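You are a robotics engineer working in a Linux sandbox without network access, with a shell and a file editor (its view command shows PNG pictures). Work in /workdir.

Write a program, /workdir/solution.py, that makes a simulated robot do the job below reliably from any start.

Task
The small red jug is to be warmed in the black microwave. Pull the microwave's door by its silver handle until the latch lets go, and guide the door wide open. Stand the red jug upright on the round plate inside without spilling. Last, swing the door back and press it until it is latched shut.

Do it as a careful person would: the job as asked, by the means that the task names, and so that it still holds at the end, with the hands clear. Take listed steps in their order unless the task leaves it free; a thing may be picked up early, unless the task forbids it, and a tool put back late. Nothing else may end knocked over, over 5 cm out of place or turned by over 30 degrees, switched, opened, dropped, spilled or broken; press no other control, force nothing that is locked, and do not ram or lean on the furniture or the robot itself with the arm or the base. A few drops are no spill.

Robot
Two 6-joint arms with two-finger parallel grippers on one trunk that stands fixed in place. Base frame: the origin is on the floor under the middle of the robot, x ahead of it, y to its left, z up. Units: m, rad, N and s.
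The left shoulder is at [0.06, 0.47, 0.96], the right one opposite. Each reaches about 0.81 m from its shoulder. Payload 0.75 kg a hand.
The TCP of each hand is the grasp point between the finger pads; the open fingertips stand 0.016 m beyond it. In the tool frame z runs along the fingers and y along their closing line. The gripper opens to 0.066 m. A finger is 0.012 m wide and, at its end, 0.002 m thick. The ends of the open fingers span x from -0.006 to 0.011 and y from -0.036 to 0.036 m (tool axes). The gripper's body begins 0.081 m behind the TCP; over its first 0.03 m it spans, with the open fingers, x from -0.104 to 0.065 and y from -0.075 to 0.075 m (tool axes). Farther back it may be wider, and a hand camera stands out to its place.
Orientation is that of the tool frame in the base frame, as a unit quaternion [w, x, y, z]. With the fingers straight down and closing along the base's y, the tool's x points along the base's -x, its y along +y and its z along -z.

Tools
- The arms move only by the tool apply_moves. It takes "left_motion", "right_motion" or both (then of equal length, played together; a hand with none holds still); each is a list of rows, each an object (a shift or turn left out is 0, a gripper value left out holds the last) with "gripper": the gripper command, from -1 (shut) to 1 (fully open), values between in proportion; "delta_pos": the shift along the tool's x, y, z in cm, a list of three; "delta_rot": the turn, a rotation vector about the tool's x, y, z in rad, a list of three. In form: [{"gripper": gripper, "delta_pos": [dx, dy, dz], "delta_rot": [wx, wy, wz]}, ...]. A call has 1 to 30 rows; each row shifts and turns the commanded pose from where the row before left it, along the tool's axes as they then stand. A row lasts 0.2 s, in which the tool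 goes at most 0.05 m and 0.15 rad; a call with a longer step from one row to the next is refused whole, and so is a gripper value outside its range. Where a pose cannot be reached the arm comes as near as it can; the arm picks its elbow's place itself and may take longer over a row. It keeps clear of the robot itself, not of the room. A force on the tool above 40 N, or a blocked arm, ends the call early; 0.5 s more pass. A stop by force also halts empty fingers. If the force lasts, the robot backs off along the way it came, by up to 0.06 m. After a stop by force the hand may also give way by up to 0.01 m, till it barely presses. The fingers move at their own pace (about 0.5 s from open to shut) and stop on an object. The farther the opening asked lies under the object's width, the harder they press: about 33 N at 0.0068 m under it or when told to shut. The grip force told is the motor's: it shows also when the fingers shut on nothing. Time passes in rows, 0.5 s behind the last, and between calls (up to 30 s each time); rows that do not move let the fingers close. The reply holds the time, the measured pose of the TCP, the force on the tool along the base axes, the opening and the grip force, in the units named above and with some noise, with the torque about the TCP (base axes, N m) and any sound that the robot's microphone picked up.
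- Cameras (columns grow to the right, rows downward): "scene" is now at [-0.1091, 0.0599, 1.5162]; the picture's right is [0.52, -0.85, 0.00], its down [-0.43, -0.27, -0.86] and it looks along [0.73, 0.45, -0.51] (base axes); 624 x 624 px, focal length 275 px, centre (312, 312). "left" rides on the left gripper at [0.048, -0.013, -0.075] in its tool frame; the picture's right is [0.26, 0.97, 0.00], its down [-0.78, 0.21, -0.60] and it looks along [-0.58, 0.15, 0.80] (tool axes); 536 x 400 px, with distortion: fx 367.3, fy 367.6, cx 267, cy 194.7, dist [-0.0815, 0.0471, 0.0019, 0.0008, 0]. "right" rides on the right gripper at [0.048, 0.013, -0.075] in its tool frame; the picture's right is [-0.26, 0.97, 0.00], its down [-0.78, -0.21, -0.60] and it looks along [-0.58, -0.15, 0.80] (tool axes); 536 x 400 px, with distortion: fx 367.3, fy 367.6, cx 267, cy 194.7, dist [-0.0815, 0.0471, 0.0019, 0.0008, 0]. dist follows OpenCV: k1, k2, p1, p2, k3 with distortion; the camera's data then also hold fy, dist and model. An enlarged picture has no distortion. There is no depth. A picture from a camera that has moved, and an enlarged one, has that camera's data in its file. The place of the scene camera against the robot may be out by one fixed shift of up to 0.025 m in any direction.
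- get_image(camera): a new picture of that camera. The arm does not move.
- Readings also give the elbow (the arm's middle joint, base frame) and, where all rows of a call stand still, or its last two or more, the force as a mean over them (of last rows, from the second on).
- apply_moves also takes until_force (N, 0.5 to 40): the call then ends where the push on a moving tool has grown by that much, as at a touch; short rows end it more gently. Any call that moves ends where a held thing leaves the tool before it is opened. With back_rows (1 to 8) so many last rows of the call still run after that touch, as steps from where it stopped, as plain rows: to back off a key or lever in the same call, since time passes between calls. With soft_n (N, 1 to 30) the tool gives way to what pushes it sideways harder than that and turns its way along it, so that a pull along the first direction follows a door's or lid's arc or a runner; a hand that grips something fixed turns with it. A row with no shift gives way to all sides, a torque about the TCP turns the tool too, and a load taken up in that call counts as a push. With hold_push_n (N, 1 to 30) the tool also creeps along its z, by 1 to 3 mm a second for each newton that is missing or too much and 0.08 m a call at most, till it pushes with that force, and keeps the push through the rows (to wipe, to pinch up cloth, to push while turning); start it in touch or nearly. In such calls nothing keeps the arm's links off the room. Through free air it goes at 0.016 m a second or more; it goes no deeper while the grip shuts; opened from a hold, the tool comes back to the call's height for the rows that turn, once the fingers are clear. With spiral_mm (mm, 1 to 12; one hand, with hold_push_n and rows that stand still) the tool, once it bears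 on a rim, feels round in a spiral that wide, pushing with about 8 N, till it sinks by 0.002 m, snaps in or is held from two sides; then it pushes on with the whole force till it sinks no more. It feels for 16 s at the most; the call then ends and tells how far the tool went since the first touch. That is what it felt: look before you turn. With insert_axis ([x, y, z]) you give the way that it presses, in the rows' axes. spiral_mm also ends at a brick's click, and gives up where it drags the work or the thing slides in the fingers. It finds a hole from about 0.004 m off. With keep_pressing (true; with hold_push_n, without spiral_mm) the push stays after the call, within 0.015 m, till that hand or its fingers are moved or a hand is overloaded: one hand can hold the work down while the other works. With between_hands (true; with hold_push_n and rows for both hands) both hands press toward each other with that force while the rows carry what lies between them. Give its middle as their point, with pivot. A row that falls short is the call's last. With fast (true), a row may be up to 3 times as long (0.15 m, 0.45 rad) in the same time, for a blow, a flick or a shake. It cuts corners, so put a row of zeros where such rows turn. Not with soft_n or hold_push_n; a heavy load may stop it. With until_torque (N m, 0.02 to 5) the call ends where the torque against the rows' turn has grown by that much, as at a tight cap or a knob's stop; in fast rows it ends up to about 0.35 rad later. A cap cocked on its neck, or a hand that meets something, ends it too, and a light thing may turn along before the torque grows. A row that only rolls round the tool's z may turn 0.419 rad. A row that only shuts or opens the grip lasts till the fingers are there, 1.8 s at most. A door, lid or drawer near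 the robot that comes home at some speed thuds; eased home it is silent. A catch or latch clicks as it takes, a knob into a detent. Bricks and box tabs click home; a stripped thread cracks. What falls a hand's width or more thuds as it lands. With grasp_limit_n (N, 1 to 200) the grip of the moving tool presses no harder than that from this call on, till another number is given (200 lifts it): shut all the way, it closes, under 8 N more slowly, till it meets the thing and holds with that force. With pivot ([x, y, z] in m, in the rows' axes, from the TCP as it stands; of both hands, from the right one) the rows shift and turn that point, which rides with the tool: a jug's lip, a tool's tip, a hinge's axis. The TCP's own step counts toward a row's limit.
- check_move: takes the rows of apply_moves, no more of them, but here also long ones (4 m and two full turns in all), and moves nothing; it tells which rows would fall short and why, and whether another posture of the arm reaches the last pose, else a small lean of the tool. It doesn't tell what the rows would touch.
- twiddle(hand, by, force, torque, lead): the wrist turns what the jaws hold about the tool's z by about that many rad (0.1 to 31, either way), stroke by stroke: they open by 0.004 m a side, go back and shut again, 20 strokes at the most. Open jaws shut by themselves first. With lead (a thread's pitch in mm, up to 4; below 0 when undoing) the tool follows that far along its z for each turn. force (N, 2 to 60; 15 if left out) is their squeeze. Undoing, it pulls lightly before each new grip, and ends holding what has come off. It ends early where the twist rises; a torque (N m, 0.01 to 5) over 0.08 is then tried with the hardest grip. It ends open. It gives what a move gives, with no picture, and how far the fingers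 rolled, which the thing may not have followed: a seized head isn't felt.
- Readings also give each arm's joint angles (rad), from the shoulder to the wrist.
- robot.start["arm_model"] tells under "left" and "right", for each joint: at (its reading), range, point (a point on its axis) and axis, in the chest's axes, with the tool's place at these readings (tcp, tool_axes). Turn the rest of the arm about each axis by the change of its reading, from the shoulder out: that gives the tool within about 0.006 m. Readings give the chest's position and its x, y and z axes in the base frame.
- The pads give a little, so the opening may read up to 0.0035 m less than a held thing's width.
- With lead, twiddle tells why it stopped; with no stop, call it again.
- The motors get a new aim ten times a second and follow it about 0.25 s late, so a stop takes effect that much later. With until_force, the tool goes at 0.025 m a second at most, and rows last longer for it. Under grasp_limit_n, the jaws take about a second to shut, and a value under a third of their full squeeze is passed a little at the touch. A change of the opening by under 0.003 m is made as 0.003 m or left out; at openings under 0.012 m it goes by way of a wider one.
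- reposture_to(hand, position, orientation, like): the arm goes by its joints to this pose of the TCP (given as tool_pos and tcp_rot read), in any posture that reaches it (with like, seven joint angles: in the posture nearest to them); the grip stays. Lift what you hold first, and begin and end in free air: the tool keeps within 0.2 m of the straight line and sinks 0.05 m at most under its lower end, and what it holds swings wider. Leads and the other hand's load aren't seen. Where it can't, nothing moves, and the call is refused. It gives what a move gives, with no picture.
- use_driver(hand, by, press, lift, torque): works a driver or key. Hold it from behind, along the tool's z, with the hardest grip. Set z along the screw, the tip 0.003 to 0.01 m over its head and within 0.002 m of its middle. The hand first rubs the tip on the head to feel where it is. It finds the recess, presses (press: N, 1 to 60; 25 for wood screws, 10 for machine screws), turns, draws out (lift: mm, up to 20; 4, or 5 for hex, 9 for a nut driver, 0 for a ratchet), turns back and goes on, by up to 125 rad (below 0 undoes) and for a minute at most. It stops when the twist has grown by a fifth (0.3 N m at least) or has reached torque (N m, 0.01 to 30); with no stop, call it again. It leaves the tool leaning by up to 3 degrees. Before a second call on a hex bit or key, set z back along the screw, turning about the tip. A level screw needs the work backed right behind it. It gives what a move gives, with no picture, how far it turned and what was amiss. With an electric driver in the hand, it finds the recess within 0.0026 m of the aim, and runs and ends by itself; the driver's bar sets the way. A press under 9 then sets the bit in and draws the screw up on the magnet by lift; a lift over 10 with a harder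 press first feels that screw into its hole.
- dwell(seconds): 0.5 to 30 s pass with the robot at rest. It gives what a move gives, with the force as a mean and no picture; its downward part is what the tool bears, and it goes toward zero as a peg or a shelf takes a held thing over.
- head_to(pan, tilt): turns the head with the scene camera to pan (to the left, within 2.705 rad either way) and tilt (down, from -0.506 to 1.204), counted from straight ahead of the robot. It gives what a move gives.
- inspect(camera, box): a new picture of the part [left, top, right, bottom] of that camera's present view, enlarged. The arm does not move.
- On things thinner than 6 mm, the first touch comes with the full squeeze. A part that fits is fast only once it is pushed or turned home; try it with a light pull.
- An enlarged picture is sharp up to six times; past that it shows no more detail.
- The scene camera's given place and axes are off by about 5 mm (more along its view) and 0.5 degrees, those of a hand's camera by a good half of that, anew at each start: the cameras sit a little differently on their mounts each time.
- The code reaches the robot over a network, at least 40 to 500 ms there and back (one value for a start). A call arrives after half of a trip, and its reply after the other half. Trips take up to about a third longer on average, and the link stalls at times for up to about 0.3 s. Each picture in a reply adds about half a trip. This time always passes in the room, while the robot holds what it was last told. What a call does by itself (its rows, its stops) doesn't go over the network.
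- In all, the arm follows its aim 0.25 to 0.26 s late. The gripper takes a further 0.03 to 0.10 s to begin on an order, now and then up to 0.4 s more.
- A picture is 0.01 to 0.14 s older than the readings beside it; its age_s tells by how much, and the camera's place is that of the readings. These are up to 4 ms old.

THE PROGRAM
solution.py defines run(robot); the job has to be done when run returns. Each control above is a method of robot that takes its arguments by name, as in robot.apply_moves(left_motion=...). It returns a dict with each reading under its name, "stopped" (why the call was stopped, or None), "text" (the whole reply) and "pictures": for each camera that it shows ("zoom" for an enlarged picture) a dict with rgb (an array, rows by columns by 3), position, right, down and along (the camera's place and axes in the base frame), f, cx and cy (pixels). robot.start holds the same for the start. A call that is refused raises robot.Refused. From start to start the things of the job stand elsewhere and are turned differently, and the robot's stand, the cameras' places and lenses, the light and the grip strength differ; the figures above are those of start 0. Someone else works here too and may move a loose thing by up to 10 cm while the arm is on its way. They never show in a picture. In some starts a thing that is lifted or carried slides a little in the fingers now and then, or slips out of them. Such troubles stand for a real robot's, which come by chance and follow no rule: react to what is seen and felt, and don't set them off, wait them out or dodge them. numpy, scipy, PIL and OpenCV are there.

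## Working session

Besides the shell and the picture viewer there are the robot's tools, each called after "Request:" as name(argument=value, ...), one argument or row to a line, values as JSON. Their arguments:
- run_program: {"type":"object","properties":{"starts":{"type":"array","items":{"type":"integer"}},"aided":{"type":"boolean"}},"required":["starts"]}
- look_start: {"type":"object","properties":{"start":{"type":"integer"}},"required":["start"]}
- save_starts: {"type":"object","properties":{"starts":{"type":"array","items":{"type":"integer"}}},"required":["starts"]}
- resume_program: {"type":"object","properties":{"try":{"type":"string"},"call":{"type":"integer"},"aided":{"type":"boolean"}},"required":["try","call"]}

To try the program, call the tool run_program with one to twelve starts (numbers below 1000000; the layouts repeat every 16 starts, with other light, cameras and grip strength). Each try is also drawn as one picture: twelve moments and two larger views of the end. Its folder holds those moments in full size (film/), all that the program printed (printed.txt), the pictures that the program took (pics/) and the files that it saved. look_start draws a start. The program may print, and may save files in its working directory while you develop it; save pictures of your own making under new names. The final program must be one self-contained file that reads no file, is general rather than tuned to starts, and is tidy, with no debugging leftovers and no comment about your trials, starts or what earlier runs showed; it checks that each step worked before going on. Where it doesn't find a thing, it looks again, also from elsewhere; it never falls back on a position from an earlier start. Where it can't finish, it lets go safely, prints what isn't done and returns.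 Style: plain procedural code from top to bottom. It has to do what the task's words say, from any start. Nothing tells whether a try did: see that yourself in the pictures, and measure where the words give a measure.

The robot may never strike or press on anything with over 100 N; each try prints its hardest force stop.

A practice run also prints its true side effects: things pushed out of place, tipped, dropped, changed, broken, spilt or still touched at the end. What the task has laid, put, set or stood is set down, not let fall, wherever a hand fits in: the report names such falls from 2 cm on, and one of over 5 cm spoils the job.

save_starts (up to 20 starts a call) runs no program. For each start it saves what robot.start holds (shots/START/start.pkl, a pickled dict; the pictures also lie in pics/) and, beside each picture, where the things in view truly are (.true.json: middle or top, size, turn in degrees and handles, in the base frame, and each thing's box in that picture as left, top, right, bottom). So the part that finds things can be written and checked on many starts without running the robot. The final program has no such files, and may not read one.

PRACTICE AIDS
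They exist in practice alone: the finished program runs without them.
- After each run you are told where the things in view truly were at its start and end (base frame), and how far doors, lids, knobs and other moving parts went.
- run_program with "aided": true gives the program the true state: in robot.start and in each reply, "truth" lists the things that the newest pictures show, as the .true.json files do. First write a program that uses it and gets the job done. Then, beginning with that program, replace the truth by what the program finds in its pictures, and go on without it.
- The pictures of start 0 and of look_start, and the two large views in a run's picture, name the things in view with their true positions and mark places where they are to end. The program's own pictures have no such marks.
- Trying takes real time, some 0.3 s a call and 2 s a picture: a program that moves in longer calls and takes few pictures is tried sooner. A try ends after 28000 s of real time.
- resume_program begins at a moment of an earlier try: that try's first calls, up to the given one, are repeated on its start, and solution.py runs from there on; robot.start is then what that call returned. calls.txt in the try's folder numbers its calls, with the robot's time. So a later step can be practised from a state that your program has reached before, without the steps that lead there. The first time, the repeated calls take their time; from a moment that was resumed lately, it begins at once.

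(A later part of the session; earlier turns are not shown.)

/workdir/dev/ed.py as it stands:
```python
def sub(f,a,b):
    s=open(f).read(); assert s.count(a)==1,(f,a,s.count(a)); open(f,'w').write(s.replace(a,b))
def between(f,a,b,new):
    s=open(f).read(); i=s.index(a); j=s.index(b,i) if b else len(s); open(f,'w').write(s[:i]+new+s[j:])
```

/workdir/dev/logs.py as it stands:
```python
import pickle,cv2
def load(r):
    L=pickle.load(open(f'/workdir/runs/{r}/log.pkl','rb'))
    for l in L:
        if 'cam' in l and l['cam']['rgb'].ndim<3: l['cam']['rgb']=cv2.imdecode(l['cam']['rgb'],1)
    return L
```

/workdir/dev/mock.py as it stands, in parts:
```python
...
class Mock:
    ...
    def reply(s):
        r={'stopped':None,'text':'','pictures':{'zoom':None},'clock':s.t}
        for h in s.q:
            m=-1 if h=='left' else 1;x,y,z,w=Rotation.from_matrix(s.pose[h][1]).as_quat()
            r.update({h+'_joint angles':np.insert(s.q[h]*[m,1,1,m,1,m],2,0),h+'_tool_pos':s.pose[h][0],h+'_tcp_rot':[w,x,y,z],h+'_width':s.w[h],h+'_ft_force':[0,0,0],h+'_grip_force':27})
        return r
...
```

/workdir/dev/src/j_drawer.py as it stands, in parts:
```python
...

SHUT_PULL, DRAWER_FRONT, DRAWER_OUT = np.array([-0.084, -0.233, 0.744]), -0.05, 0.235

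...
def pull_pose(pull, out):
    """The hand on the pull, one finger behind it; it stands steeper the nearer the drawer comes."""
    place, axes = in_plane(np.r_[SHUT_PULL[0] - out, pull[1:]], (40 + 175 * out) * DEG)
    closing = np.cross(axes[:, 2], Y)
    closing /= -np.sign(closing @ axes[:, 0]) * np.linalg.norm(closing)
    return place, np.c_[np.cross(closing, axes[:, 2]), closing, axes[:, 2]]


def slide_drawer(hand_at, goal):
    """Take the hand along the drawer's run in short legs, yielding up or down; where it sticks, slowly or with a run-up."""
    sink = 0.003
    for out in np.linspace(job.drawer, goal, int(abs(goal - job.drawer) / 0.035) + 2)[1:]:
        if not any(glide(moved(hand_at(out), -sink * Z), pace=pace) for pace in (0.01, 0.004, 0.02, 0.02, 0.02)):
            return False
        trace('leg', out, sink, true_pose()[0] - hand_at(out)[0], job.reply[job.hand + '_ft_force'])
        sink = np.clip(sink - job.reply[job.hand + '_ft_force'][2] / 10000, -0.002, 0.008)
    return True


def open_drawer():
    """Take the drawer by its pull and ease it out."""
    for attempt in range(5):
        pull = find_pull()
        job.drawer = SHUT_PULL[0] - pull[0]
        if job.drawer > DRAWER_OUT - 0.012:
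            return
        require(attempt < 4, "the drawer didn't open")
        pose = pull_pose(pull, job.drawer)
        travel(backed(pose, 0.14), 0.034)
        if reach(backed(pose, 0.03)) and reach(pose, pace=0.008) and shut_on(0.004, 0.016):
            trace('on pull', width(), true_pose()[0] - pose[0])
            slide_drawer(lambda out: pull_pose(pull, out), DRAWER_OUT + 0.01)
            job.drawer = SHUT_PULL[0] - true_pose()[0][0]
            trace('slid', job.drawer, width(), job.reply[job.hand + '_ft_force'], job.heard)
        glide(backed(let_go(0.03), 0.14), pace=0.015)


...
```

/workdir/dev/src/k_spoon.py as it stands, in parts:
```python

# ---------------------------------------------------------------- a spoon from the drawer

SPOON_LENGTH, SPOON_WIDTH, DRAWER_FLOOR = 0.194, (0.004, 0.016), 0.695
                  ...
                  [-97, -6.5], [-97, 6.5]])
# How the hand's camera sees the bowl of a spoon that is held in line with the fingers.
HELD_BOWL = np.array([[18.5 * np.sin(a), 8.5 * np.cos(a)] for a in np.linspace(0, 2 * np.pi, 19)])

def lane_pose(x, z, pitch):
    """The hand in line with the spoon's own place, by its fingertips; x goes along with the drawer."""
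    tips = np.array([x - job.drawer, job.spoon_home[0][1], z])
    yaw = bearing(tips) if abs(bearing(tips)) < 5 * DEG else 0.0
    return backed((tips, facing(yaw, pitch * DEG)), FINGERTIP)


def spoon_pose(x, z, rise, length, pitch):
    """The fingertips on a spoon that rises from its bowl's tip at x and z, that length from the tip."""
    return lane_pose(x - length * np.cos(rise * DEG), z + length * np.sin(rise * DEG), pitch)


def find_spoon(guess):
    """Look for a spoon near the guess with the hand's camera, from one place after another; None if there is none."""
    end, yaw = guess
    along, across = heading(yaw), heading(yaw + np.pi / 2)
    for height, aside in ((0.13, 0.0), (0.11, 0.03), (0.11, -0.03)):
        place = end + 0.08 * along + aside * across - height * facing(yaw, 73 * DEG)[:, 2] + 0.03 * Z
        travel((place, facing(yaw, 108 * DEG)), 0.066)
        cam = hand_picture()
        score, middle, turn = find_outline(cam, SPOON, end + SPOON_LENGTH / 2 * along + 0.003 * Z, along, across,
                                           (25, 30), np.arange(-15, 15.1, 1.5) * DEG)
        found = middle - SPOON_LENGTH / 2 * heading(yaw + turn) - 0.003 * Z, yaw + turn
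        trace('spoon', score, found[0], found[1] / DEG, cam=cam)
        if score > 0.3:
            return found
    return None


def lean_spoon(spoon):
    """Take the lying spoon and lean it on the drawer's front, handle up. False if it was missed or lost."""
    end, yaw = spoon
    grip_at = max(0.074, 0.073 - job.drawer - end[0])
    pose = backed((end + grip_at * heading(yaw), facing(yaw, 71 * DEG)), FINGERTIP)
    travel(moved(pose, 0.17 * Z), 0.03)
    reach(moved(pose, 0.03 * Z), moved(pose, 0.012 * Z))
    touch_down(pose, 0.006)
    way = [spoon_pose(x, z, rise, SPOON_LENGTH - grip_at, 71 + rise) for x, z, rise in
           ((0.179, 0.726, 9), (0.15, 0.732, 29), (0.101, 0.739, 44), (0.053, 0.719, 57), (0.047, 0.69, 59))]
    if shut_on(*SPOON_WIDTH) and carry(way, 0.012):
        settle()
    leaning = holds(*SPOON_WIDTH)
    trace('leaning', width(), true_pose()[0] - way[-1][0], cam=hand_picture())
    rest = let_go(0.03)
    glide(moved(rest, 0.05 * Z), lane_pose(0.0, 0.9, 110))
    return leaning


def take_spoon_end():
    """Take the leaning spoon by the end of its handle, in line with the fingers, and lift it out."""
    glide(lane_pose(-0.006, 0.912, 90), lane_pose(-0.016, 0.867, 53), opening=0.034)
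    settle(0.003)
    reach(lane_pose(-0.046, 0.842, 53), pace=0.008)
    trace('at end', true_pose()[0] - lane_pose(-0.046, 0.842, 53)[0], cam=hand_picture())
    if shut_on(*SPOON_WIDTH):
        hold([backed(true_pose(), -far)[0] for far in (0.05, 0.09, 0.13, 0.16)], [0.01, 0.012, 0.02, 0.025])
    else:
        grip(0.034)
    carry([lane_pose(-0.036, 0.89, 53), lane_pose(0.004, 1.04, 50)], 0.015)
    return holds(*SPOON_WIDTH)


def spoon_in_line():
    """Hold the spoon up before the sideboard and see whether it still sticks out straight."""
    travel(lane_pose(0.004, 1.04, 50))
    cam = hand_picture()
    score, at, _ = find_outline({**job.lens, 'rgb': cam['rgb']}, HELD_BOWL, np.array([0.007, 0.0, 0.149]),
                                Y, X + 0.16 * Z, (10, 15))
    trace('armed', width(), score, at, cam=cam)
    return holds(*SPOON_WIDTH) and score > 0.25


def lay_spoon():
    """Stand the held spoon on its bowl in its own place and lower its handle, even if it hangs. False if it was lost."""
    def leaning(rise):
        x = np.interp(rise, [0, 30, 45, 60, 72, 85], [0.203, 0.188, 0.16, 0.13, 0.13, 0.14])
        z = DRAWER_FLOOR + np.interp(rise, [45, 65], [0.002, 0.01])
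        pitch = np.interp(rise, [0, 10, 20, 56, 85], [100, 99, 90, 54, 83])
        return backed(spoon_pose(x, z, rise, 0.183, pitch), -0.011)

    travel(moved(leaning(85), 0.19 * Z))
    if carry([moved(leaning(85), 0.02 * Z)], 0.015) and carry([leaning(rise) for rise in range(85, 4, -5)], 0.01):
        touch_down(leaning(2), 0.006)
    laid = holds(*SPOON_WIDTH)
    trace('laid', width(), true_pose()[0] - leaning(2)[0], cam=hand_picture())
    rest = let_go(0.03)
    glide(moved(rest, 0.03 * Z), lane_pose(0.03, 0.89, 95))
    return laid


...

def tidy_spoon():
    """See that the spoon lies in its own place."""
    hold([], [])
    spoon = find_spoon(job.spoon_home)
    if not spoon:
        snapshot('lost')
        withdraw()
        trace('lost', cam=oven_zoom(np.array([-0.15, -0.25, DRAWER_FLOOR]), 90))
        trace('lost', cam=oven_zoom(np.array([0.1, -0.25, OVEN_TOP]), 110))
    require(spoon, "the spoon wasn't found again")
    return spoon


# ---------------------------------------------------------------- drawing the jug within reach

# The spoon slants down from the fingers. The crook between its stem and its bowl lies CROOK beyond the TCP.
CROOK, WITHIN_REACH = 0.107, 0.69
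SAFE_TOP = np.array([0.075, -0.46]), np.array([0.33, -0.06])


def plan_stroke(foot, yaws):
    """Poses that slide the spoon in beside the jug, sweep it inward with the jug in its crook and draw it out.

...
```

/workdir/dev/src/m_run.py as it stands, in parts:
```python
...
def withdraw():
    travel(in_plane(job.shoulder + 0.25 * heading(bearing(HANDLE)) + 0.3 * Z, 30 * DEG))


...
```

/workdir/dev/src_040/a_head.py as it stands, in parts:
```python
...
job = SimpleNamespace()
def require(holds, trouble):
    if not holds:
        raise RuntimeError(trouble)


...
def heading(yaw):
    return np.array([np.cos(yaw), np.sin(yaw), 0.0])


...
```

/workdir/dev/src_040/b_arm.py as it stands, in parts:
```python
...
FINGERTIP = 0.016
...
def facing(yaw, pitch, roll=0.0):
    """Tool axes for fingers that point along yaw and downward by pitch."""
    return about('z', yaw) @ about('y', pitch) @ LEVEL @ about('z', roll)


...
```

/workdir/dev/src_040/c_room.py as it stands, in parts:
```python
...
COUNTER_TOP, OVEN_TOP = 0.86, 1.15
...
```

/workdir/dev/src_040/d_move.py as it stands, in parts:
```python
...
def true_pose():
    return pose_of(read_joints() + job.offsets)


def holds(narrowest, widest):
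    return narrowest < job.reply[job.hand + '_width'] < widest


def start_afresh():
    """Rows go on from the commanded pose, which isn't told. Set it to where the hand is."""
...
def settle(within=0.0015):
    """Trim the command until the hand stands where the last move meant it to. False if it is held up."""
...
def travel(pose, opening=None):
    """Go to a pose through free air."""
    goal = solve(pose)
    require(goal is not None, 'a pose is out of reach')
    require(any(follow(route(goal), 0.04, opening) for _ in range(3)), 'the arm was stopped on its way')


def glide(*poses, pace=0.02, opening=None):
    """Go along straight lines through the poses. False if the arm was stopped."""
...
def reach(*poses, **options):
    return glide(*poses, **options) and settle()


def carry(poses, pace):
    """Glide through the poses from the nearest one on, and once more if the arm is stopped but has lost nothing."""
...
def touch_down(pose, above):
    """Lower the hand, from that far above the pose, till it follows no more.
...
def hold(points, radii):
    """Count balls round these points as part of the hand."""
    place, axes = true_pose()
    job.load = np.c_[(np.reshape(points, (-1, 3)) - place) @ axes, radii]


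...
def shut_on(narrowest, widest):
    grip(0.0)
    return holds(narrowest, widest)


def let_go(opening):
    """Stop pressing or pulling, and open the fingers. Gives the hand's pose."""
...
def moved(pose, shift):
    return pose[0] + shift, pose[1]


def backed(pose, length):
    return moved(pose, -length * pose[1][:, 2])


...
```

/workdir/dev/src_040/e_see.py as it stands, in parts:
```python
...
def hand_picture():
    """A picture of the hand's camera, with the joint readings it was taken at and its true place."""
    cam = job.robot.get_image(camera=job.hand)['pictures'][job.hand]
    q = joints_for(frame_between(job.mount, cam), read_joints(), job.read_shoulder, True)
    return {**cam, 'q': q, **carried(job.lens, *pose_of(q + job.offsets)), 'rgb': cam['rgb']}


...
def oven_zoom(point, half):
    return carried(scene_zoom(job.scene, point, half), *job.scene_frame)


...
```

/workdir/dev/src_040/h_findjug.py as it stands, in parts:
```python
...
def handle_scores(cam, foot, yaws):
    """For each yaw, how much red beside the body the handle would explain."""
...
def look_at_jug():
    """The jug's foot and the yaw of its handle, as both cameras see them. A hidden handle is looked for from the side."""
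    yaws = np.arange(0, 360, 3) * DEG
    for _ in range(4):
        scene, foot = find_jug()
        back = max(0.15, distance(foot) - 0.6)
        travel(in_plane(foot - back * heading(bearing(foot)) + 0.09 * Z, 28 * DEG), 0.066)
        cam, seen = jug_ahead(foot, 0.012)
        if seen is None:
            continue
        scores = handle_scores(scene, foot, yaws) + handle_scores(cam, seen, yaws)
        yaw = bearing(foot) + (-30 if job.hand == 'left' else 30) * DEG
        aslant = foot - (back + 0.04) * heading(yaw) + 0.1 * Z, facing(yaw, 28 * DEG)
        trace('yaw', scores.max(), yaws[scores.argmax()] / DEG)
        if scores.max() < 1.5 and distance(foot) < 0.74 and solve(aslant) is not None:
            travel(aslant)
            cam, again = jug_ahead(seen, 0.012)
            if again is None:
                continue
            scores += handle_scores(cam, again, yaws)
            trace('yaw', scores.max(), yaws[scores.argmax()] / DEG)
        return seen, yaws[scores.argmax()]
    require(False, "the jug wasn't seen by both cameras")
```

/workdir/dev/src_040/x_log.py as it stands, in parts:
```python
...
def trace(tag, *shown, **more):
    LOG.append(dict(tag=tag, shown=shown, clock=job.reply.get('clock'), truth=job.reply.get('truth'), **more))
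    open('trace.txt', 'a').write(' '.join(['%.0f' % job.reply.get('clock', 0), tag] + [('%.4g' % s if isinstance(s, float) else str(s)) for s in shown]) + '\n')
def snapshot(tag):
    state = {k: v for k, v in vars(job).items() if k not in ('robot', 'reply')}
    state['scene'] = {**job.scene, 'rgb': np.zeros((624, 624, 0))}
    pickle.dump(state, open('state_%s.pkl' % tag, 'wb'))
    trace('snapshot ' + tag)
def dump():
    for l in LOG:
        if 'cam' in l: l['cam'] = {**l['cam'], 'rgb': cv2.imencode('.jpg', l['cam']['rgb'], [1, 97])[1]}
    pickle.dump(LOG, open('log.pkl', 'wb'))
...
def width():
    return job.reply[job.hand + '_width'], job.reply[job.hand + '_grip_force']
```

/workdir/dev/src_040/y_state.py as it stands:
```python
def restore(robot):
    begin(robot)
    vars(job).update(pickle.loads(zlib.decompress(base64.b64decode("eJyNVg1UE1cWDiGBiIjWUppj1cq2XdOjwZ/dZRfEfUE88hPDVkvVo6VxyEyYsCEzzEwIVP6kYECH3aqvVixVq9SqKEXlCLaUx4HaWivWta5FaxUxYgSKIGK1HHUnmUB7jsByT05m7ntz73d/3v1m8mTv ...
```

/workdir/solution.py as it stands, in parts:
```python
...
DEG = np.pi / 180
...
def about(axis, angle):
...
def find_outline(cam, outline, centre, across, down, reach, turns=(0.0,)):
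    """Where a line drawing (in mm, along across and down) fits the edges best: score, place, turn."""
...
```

View /workdir/m.png

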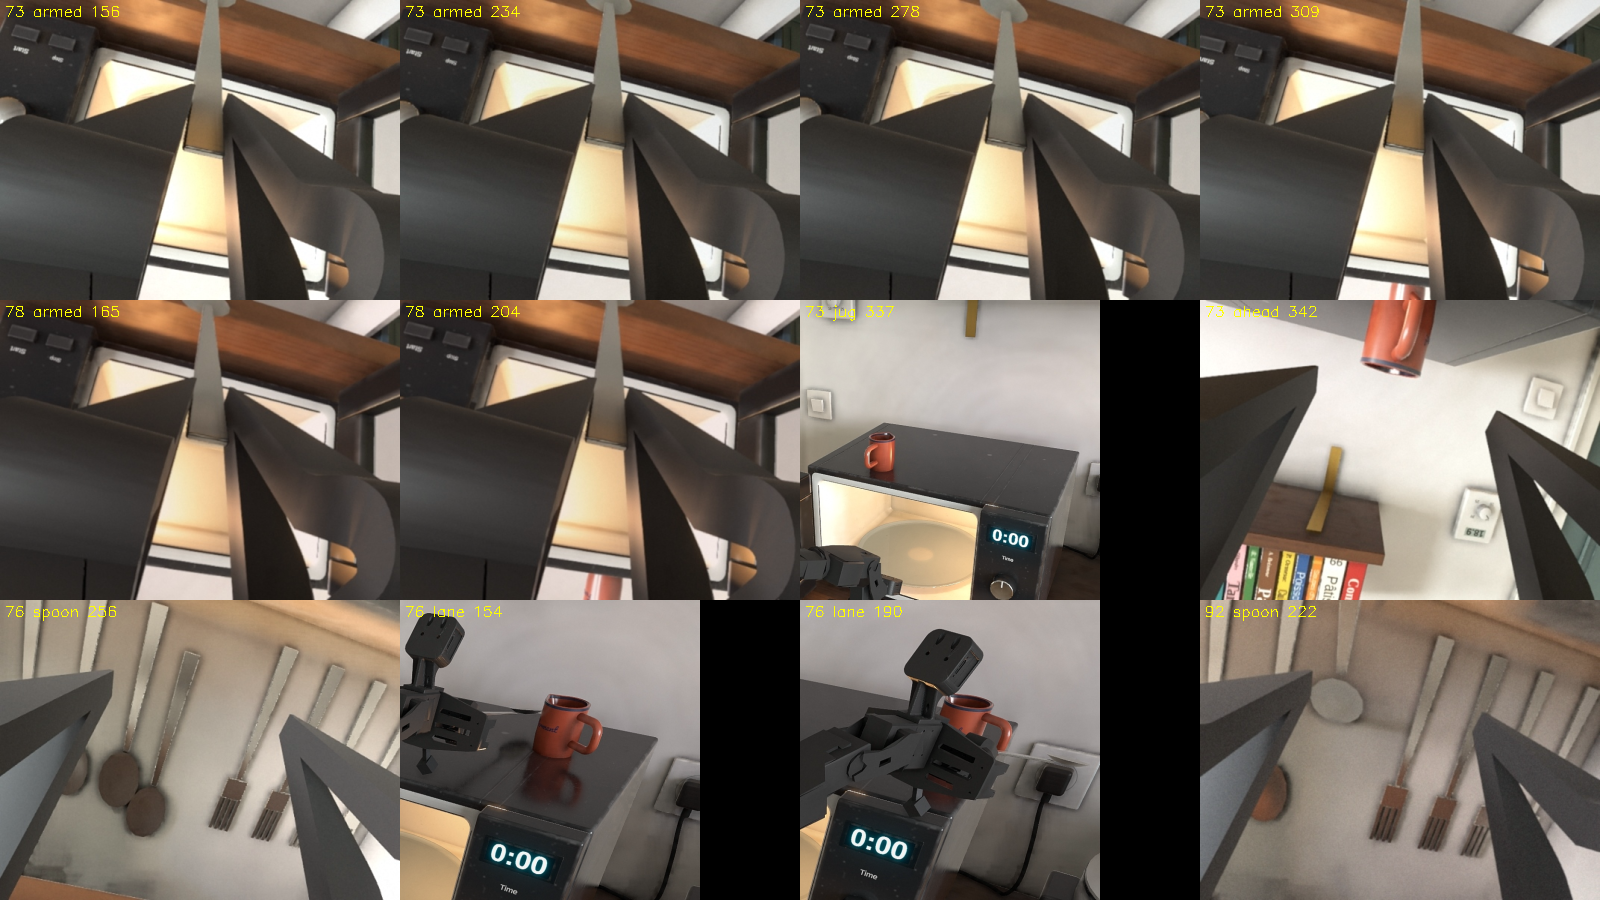

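```bash
cd /workdir/dev; cat > t41.py <<'E'
import sys;sys.path.insert(0,'..')
from solution import *
from logs import load
np.set_printoptions(precision=2,suppress=True,linewidth=200)
W0,W1=float(sys.argv[1]),float(sys.argv[2])
STEM=np.array([[-35,W0],[35,W1],[35,-W1],[-35,-W0]])
for r in ['037_start'+x for x in '64 65 69 73 74 75'.split()]+['040_start'+x for x in '66 67 69 70 71 73 76 78 80 92'.split()]:
    st=pickle.load(open(f'../runs/{r}/state_open.pkl','rb'))
    for l in load(r):
        if l['tag']=='armed':
            cam={**st['lens'],'rgb':l['cam']['rgb']};S=[]
            for d in (-3,3,9,18,30,45):
                a=about('y',d*DEG)[:,2]
                S.append(find_outline(cam,STEM,.005*Z+.05*a,a,Y,(2,6),np.arange(-4,4.1,1)*DEG)[0])
            print(r,np.array(S),'HANG' if max(S[3:])>max(S[:3]) else '')
E
python3 t41.py 5.6 3.5
```

```text
037_start64 [ 0.55  0.8   0.55 -0.    0.05 -0.  ] 
037_start65 [-0.    0.74 -0.   -0.   -0.   -0.  ] 
037_start69 [-0.   -0.    0.54 -0.   -0.    0.08] 
037_start73 [ 0.39  0.4   0.41 -0.    0.43  0.18] HANG
037_start74 [-0.    0.77 -0.   -0.    0.01 -0.  ] 
037_start75 [ 0.5   0.79 -0.   -0.    0.03  0.  ] 
040_start66 [ 0.45 -0.    0.42  0.12 -0.   -0.  ] 
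040_start66 [-0.    0.69  0.35 -0.    0.03 -0.  ] 
040_start67 [ 0.61  0.81 -0.    0.16  0.06 -0.  ] 
040_start67 [ 0.55 -0.    0.36  0.09  0.   -0.  ] 
040_start69 [-0. -0. -0. -0. -0. -0.] 
040_start69 [ 0.52  0.71 -0.   -0.   -0.    0.02] 
040_start70 [ 0.39 -0.    0.56  0.31  0.11 -0.  ] 
040_start70 [ 0.38 -0.   -0.    0.45  0.14 -0.  ] HANG
040_start71 [-0.    0.35  0.78  0.38 -0.    0.08] 
040_start71 [-0.    0.47  0.78  0.35 -0.    0.05] 
040_start73 [-0.    0.49  0.44  0.66 -0.    0.07] HANG
040_start73 [-0.    0.5   0.49  0.37  0.18  0.07] 
040_start73 [ 0.35 -0.    0.77  0.32 -0.    0.05] 
040_start73 [-0.    0.32  0.36  0.8   0.26  0.12] HANG
040_start76 [ 0.49 -0.    0.42 -0.   -0.   -0.  ] 
040_start76 [ 0.38  0.39  0.78 -0.   -0.    0.06] 
040_start76 [-0.    0.46  0.53  0.7   0.17  0.06] HANG
040_start78 [-0.    0.56  0.64 -0.    0.2   0.09] 
040_start78 [ 0.29  0.47  0.45  0.42  0.24 -0.  ] 
040_start80 [-0.    0.76 -0.    0.17  0.02 -0.  ] 
040_start80 [ 0.41 -0.    0.75  0.34  0.06 -0.  ] 
040_start92 [-0.    0.75 -0.    0.04 -0.   -0.  ] 
```

```bash
cd /workdir/dev; cat > t41.py <<'E'
import sys;sys.path.insert(0,'..')
from solution import *
from logs import load
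np.set_printoptions(precision=2,suppress=True,linewidth=200)
STEM=np.array([[40,3.3],[-50,6.5],[-50,-6.5],[40,-3.3]]);T=[]
for r in ['037_start'+x for x in '64 65 69 73 74 75'.split()]+['040_start'+x for x in '66 67 69 70 71 73 76 78 80 92'.split()]:
    st=pickle.load(open(f'../runs/{r}/state_open.pkl','rb'));on=0;out=[]
    for l in load(r):
        if l['tag']=='armed' and not on: on=1
        if l['tag']=='laid': on=0
        if l['tag'] in('ahead','armed') and on and len(out)<5:
            cam={**st['lens'],'rgb':l['cam']['rgb']};S=[]
            for d in range(-4,23,4):
                a=about('y',d*DEG)[:,2]
                S.append(find_outline(cam,STEM,.005*Z+.032*a,a,Y,(12,6),np.arange(-4,4.1,1)*DEG)[0])
            out.append('%s %.2f@%d'%(l['tag'][:2],max(S),-4+4*np.argmax(S)))
            if l['tag']=='ahead' and len(T)<12 and len(out)==2: T.append(cv2.resize(l['cam']['rgb'],(268,200),interpolation=cv2.INTER_AREA))
    print(r,' | '.join(out))
cv2.imwrite('../m.png',np.vstack([np.hstack(T[k:k+6]) for k in range(0,len(T),6)])[...,::-1])
E
python3 t41.py
```

```text
037_start64 ar 0.80@4 | ah 0.81@4
037_start65 ar 0.77@8 | ah 0.83@8
037_start69 ar 0.80@12 | ah 0.80@12 | ah 0.81@12 | ah 0.81@12 | ah 0.81@12
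037_start73 ar 0.49@20 | ah 0.59@8 | ah 0.48@-4 | ah 0.46@-4 | ah 0.49@-4
037_start74 ar 0.77@4 | ah 0.71@4
037_start75 ar 0.77@4 | ah 0.84@4
040_start66 ar 0.76@4 | ah 0.86@4 | ar 0.75@4
040_start67 ar 0.81@4 | ah 0.90@4 | ar 0.79@4
040_start69 ar 0.78@4 | ah 0.80@4 | ar 0.78@8
040_start70 ar 0.71@8 | ah 0.76@12 | ar 0.72@8
040_start71 ar 0.78@8 | ah 0.88@8 | ar 0.78@8
040_start73 ar 0.79@16 | ar 0.80@12 | ah 0.87@16 | ar 0.78@8 | ah 0.86@8
040_start76 ar 0.75@8 | ah 0.81@4 | ar 0.78@8 | ah 0.90@8 | ar 0.75@12
040_start78 ar 0.81@12 | ah 0.91@12 | ar 0.81@16
040_start80 ar 0.69@4 | ah 0.82@4 | ar 0.73@8
040_start92 ar 0.66@4
```

View /workdir/m.png

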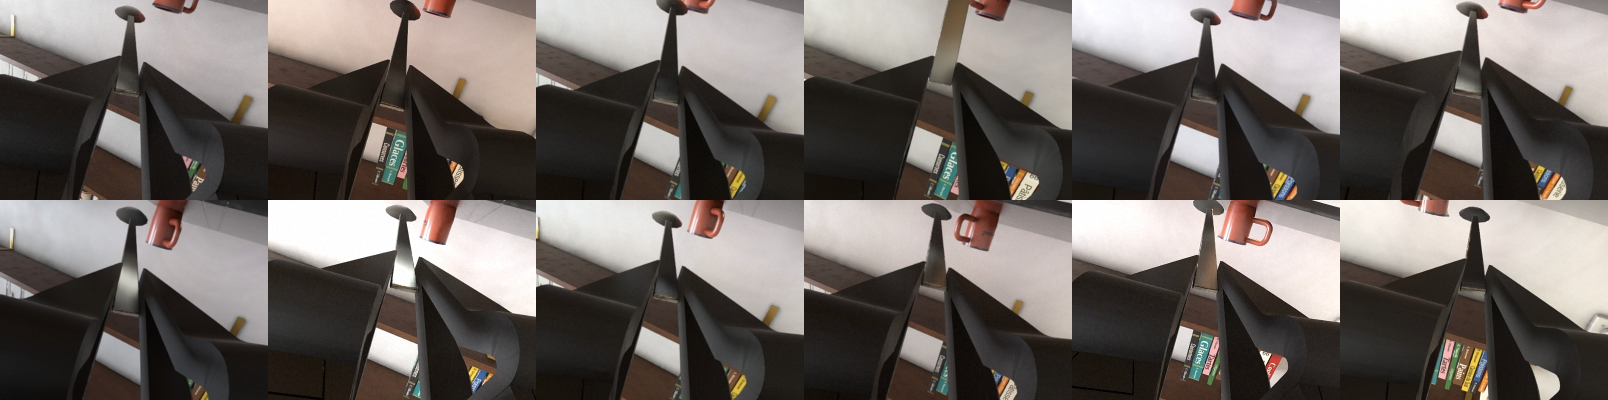

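```bash
cd /workdir/dev/src; PYTHONPATH=.. python3 - <<'E'
from ed import *
f='j_drawer.py'
sub(f,'-0.05, 0.235','-0.05, 0.24')
between(f,'def slide_drawer(','def open_drawer(','''def slide_drawer(hand_at, goal):
    """Take the hand along the drawer's run in short legs, yielding up or down; where it sticks, slowly or with a run-up."""
    lead, sink = 0.0, 0.003
    for out in np.linspace(job.drawer, goal, int(abs(goal - job.drawer) / 0.035) + 2)[1:]:
        if not any(glide(moved(hand_at(out), [-lead, 0, -sink]), pace=pace) for pace in (0.01, 0.004, 0.02, 0.02, 0.02)):
            return False
        trace('leg', out, lead, sink, true_pose()[0] - hand_at(out)[0], job.reply[job.hand + '_ft_force'])
        lead = np.clip(lead + true_pose()[0][0] - hand_at(out)[0][0], -0.02, 0.035)
        sink = np.clip(sink - job.reply[job.hand + '_ft_force'][2] / 10000, -0.002, 0.009)
    return True


''')
sub(f,'DRAWER_OUT - 0.012','DRAWER_OUT - 0.008')
sub(f,'pull_pose(pull, out), DRAWER_OUT + 0.01)','pull_pose(pull, out), DRAWER_OUT)')
f='k_spoon.py'
between(f,"# How the hand's camera sees the bowl",'\n\ndef lane_pose','''STEM = np.array([[40, 3.3], [-50, 6.5], [-50, -6.5], [40, -3.3]])
SPOON_GRIP = 0.074
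''')
sub(f,'if score > 0.3:','if score > 0.32:')
between(f,'def lean_spoon(','def take_spoon_end(','''def lying_pose(spoon, grip_at):
    """The hand on a lying spoon, from above and that far from its end."""
    return backed((spoon[0] + grip_at * heading(spoon[1]), facing(spoon[1], 71 * DEG)), FINGERTIP)


def leaning_way(grip_at):
    """The hand's poses that take the spoon from the drawer's floor to lean on its front."""
    return [spoon_pose(x, z, rise, SPOON_LENGTH - grip_at, 71 + rise) for x, z, rise in
            ((0.179, 0.726, 9), (0.15, 0.732, 29), (0.101, 0.739, 44), (0.053, 0.719, 57), (0.047, 0.69, 59))]


def lay_flat(way, grip_at):
    """Carry the spoon, held from above, along the way to its own place, and let go of it."""
    pose = lying_pose(job.spoon_home, grip_at)
    if carry(way + [moved(pose, 0.008 * Z)], 0.012):
        touch_down(pose, 0.006)
    glide(moved(let_go(0.026), 0.17 * Z))


def lean_spoon(spoon):
    """Lean the lying spoon on the drawer's front. False if it was missed or lost, or had to be laid straight first."""
    grip_at = np.clip(SPOON_GRIP, *(np.array([0.073, 0.09]) - job.drawer - spoon[0][0]))
    pose = lying_pose(spoon, grip_at)
    travel(moved(pose, 0.17 * Z), 0.026)
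    reach(moved(pose, 0.03 * Z), moved(pose, 0.012 * Z))
    touch_down(pose, 0.006)
    if shut_on(*SPOON_WIDTH) and abs(grip_at - SPOON_GRIP) > 0.004:
        lay_flat([moved(pose, 0.008 * Z)], grip_at)
        return False
    if holds(*SPOON_WIDTH) and carry(leaning_way(grip_at), 0.012):
        settle()
    leaning = holds(*SPOON_WIDTH)
    trace('leaning', width(), grip_at, true_pose()[0] - leaning_way(grip_at)[-1][0], cam=hand_picture())
    glide(moved(let_go(0.03), 0.05 * Z), lane_pose(0.0, 0.9, 110))
    return leaning


''')
between(f,'def spoon_in_line(','def lay_spoon(','''def spoon_in_line():
    """Hold the spoon up before the sideboard and see whether it still sticks out, or hangs."""
    travel(lane_pose(0.004, 1.04, 50))
    cam = {**job.lens, 'rgb': hand_picture()['rgb']}
    score = max(find_outline(cam, STEM, 0.005 * Z + 0.032 * along, along, Y, (12, 6), np.arange(-4, 5) * DEG)[0]
                for along in (about('y', droop * DEG)[:, 2] for droop in range(-4, 21, 4)))
    trace('armed', width(), score, cam=cam)
    return holds(*SPOON_WIDTH) and score > 0.57


''')
sub(f,'[0, 30, 45, 60, 72, 85], [0.203, 0.188, 0.16, 0.13, 0.13, 0.14]','[10, 30, 72, 85], [0.2, 0.165, 0.162, 0.145]')
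sub(f,"rest = let_go(0.03)\n    glide(moved(rest, 0.03 * Z), lane_pose(0.03, 0.89, 95))","glide(moved(let_go(0.03), 0.03 * Z), lane_pose(0.03, 0.89, 95))")
between(f,'def tidy_spoon(','# -------','''def tidy_spoon():
    """How the spoon lies in its own place. If it isn't there, it is felt for on the drawer's front and laid down."""
    hold([], [])
    spoon = find_spoon(job.spoon_home)
    if not spoon:
        snapshot('lost')
        way = leaning_way(SPOON_GRIP)
        glide(lane_pose(0.0, 0.9, 110), moved(way[-1], 0.05 * Z), opening=0.04)
        if reach(way[-1], pace=0.008) and shut_on(*SPOON_WIDTH):
            lay_flat(way[::-1], SPOON_GRIP)
        else:
            glide(moved(let_go(0.04), 0.05 * Z), lane_pose(0.0, 0.9, 110))
        spoon = find_spoon(job.spoon_home)
    if not spoon:
        withdraw()
        trace('lost', cam=oven_zoom(np.array([-0.15, -0.25, DRAWER_FLOOR]), 90))
        trace('lost', cam=oven_zoom(np.array([0.1, -0.25, OVEN_TOP]), 110))
    require(spoon, "the spoon wasn't found again")
    return spoon


''')
f='h_findjug.py'
sub(f,'''            if again is None:
                continue
            scores += handle_scores(cam, again, yaws)''','''            scores += handle_scores(cam, seen if again is None else again, yaws)''')
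E
cd /workdir; ./b.sh r4.py; cd dev; python3 t23.py A 0.252 -0.387 234 | cut -c1-130 | grep -i "spoon\|stroke\|FAIL\|Error" | head -20; cd ..; cat > dev/src/e17.py <<'E'
def run(robot):
    restore(robot)
    try:
        start_afresh()
        spoon = tidy_spoon()
        print('tidied', spoon)
        for k in range(3):
            ok = lean_spoon(spoon)
            print('lean', ok)
            if ok: break
            spoon = tidy_spoon(); print('tidied', spoon)
        print('tidied', tidy_spoon())
    finally:
        dump()
E
grep -n "snapshot lost" runs/040_start92/trace.txt; awk '$2>221 && $2<226' runs/040_start92/calls.txt
```

```text
find_spoon   n= 61 clear 0.019 (0.98) wrist  0.76.. 1.33 roll 0.08 span 0.458 end [-0.198 -0.27   0.849]
lean_spoon   n= 30 clear 0.019 (0.03) wrist  0.63.. 1.33 roll 0.16 span 0.458 end [-0.171 -0.25   0.88 ]
lean_spoon   n= 18 clear 0.045 (0.94) wrist  0.17.. 0.63 roll 0.55 span 0.366 end [-0.171 -0.25   0.722]
lean_spoon   n=  3 clear 0.045 (0.67) wrist  0.15.. 0.17 roll 0.63 span 0.355 end [-0.171 -0.25   0.71 ]
lean_spoon   n= 32 clear 0.023 (0.91) wrist  0.15.. 1.58 roll 0.63 span 0.466 end [-0.245 -0.25   0.805]
lean_spoon   n= 16 clear 0.024 (0.06) wrist  1.48.. 1.67 roll 0.13 span 0.469 end [-0.235 -0.25   0.915]
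take_spoon_end n= 27 clear 0.050 (0.96) wrist  0.31.. 1.48 roll 1.16 span 0.441 end [-0.266 -0.25   0.88 ]
take_spoon_end n=  5 clear 0.025 (0.80) wrist  0.31.. 0.32 roll 1.54 span 0.224 end [-0.296 -0.25   0.855]
take_spoon_end n= 22 clear -0.091 (0.09) wrist  0.32.. 0.80 roll 1.54 span 0.329 end [-0.246 -0.25   1.052]
   stroke 0.8565815781348558 0.8378719981671656 0.827457112406723 -1 -5.383840278017927 -0.0308360366524337 0.024709579967690187
spoon_in_line n= 37 clear 0.048 (0.30) wrist  0.44.. 0.88 roll 0.41 span 0.465 end [-0.246 -0.25   1.052]
lay_spoon    n= 47 clear 0.039 (0.98) wrist  0.80.. 1.64 roll 0.41 span 0.550 end [-0.112 -0.25   1.082]
lay_spoon    n= 18 clear -0.087 (0.94) wrist  1.09.. 1.64 roll 0.03 span 0.550 end [-0.112 -0.25   0.912]
lay_spoon    n= 47 clear -0.003 (0.23) wrist  0.22.. 1.09 roll 1.06 span 0.471 end [-0.221 -0.25   0.718]
lay_spoon    n= 22 clear 0.036 (0.27) wrist  0.74.. 1.19 roll 0.06 span 0.419 end [-0.209 -0.25   0.906]
find_spoon   n= 69 clear 0.019 (0.99) wrist -0.36.. 1.32 roll 0.07 span 0.453 end [-0.198 -0.25   0.849]
82:223 snapshot lost
89:234 snapshot lost
132 221.5 s apply_moves
133 221.6 s get_image
134 223.2 s apply_moves
135 223.3 s get_image
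```

```bash
cd /workdir; ls; ls dev dev/src; wc -l dev/src/*.py; cat b.sh rs.sh
```

```text
__pycache__
b.sh
dev
m.png
m1.png
mk.sh
mont.py
pics
rs.sh
runs
shots
solution.py
start0
dev:
ana.py
calib.pkl
e1.py
e2.py
e3.py
e4.py
e5.py
e6.py
e7.py
e8.py
ed.py
fj.py
jugdata.py
jugpics.pkl
jugs.pkl
lib.py
lib2.py
lib3.py
logs.py
marks.py
mock.py
mv.py
none.py
obs.pkl
show.py
sol_027.py
src
src_024
src_026
src_027
src_036
src_040
stands.py
t1.py
t10.py
t11.py
t12.py
t13.py
t14.py
t15.py
t16.py
t17.py
t18.py
t19.py
t2.py
t20.py
t21.py
t22.py
t23.py
t24.py
t25.py
t26.py
t27.py
t28.py
t29.py
t3.py
t30.py
t31.py
t32.py
t33.py
t34.py
t35.py
t36.py
t37.py
t38.py
t39.py
t4.py
t40.py
t41.py
t5.py
t6.py
t7.py
t8.py
t9.py
vis.py

dev/src:
a_head.py
b_arm.py
c_room.py
d_move.py
e10.py
e11.py
e12.py
e13.py
e14.py
e15.py
e16.py
e17.py
e9.py
e_see.py
f_oven.py
g_door.py
h_findjug.py
i_carry.py
j_drawer.py
k_spoon.py
m_run.py
r1.py
r2.py
r3.py
r4.py
r5.py
x_log.py
y_state.py
   43 dev/src/a_head.py
  102 dev/src/b_arm.py
   70 dev/src/c_room.py
  204 dev/src/d_move.py
   20 dev/src/e10.py
   14 dev/src/e11.py
   12 dev/src/e12.py
    7 dev/src/e13.py
   56 dev/src/e14.py
   13 dev/src/e15.py
   25 dev/src/e16.py
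   14 dev/src/e17.py
   24 dev/src/e9.py
   99 dev/src/e_see.py
  170 dev/src/f_oven.py
   92 dev/src/g_door.py
  154 dev/src/h_findjug.py
  138 dev/src/i_carry.py
   84 dev/src/j_drawer.py
  235 dev/src/k_spoon.py
   59 dev/src/m_run.py
   15 dev/src/r1.py
   19 dev/src/r2.py
   21 dev/src/r3.py
    5 dev/src/r4.py
   35 dev/src/r5.py
   26 dev/src/x_log.py
    4 dev/src/y_state.py
 1760 total
#!/bin/bash
cd /workdir/dev/src; /workdir/mk.sh $(ls [a-w]_*.py) x_log.py $1
#!/bin/bash
# rs.sh RUN TAG runfile : build a resume program with the embedded state; prints the call number
cd /workdir; python3 - "$@" <<'P'
import sys,base64,zlib,re
r,tag=sys.argv[1:3]
b=base64.b64encode(zlib.compress(open(f'runs/{r}/state_{tag}.pkl','rb').read())).decode()
open('dev/src/y_state.py','w').write(f'''
def restore(robot):
    begin(robot)
    vars(job).update(pickle.loads(zlib.decompress(base64.b64decode("{b}"))))
''')
t=[float(l.split()[0]) for l in open(f'runs/{r}/trace.txt') if 'snapshot '+tag in l][-1]
print([l.strip() for l in open(f'runs/{r}/calls.txt') if re.match(r'\d+ [\d.]+ s',l) and abs(float(l.split()[1])-t)<2])
P
cd dev/src; /workdir/mk.sh $(ls [a-w]_*.py) x_log.py y_state.py $3
```

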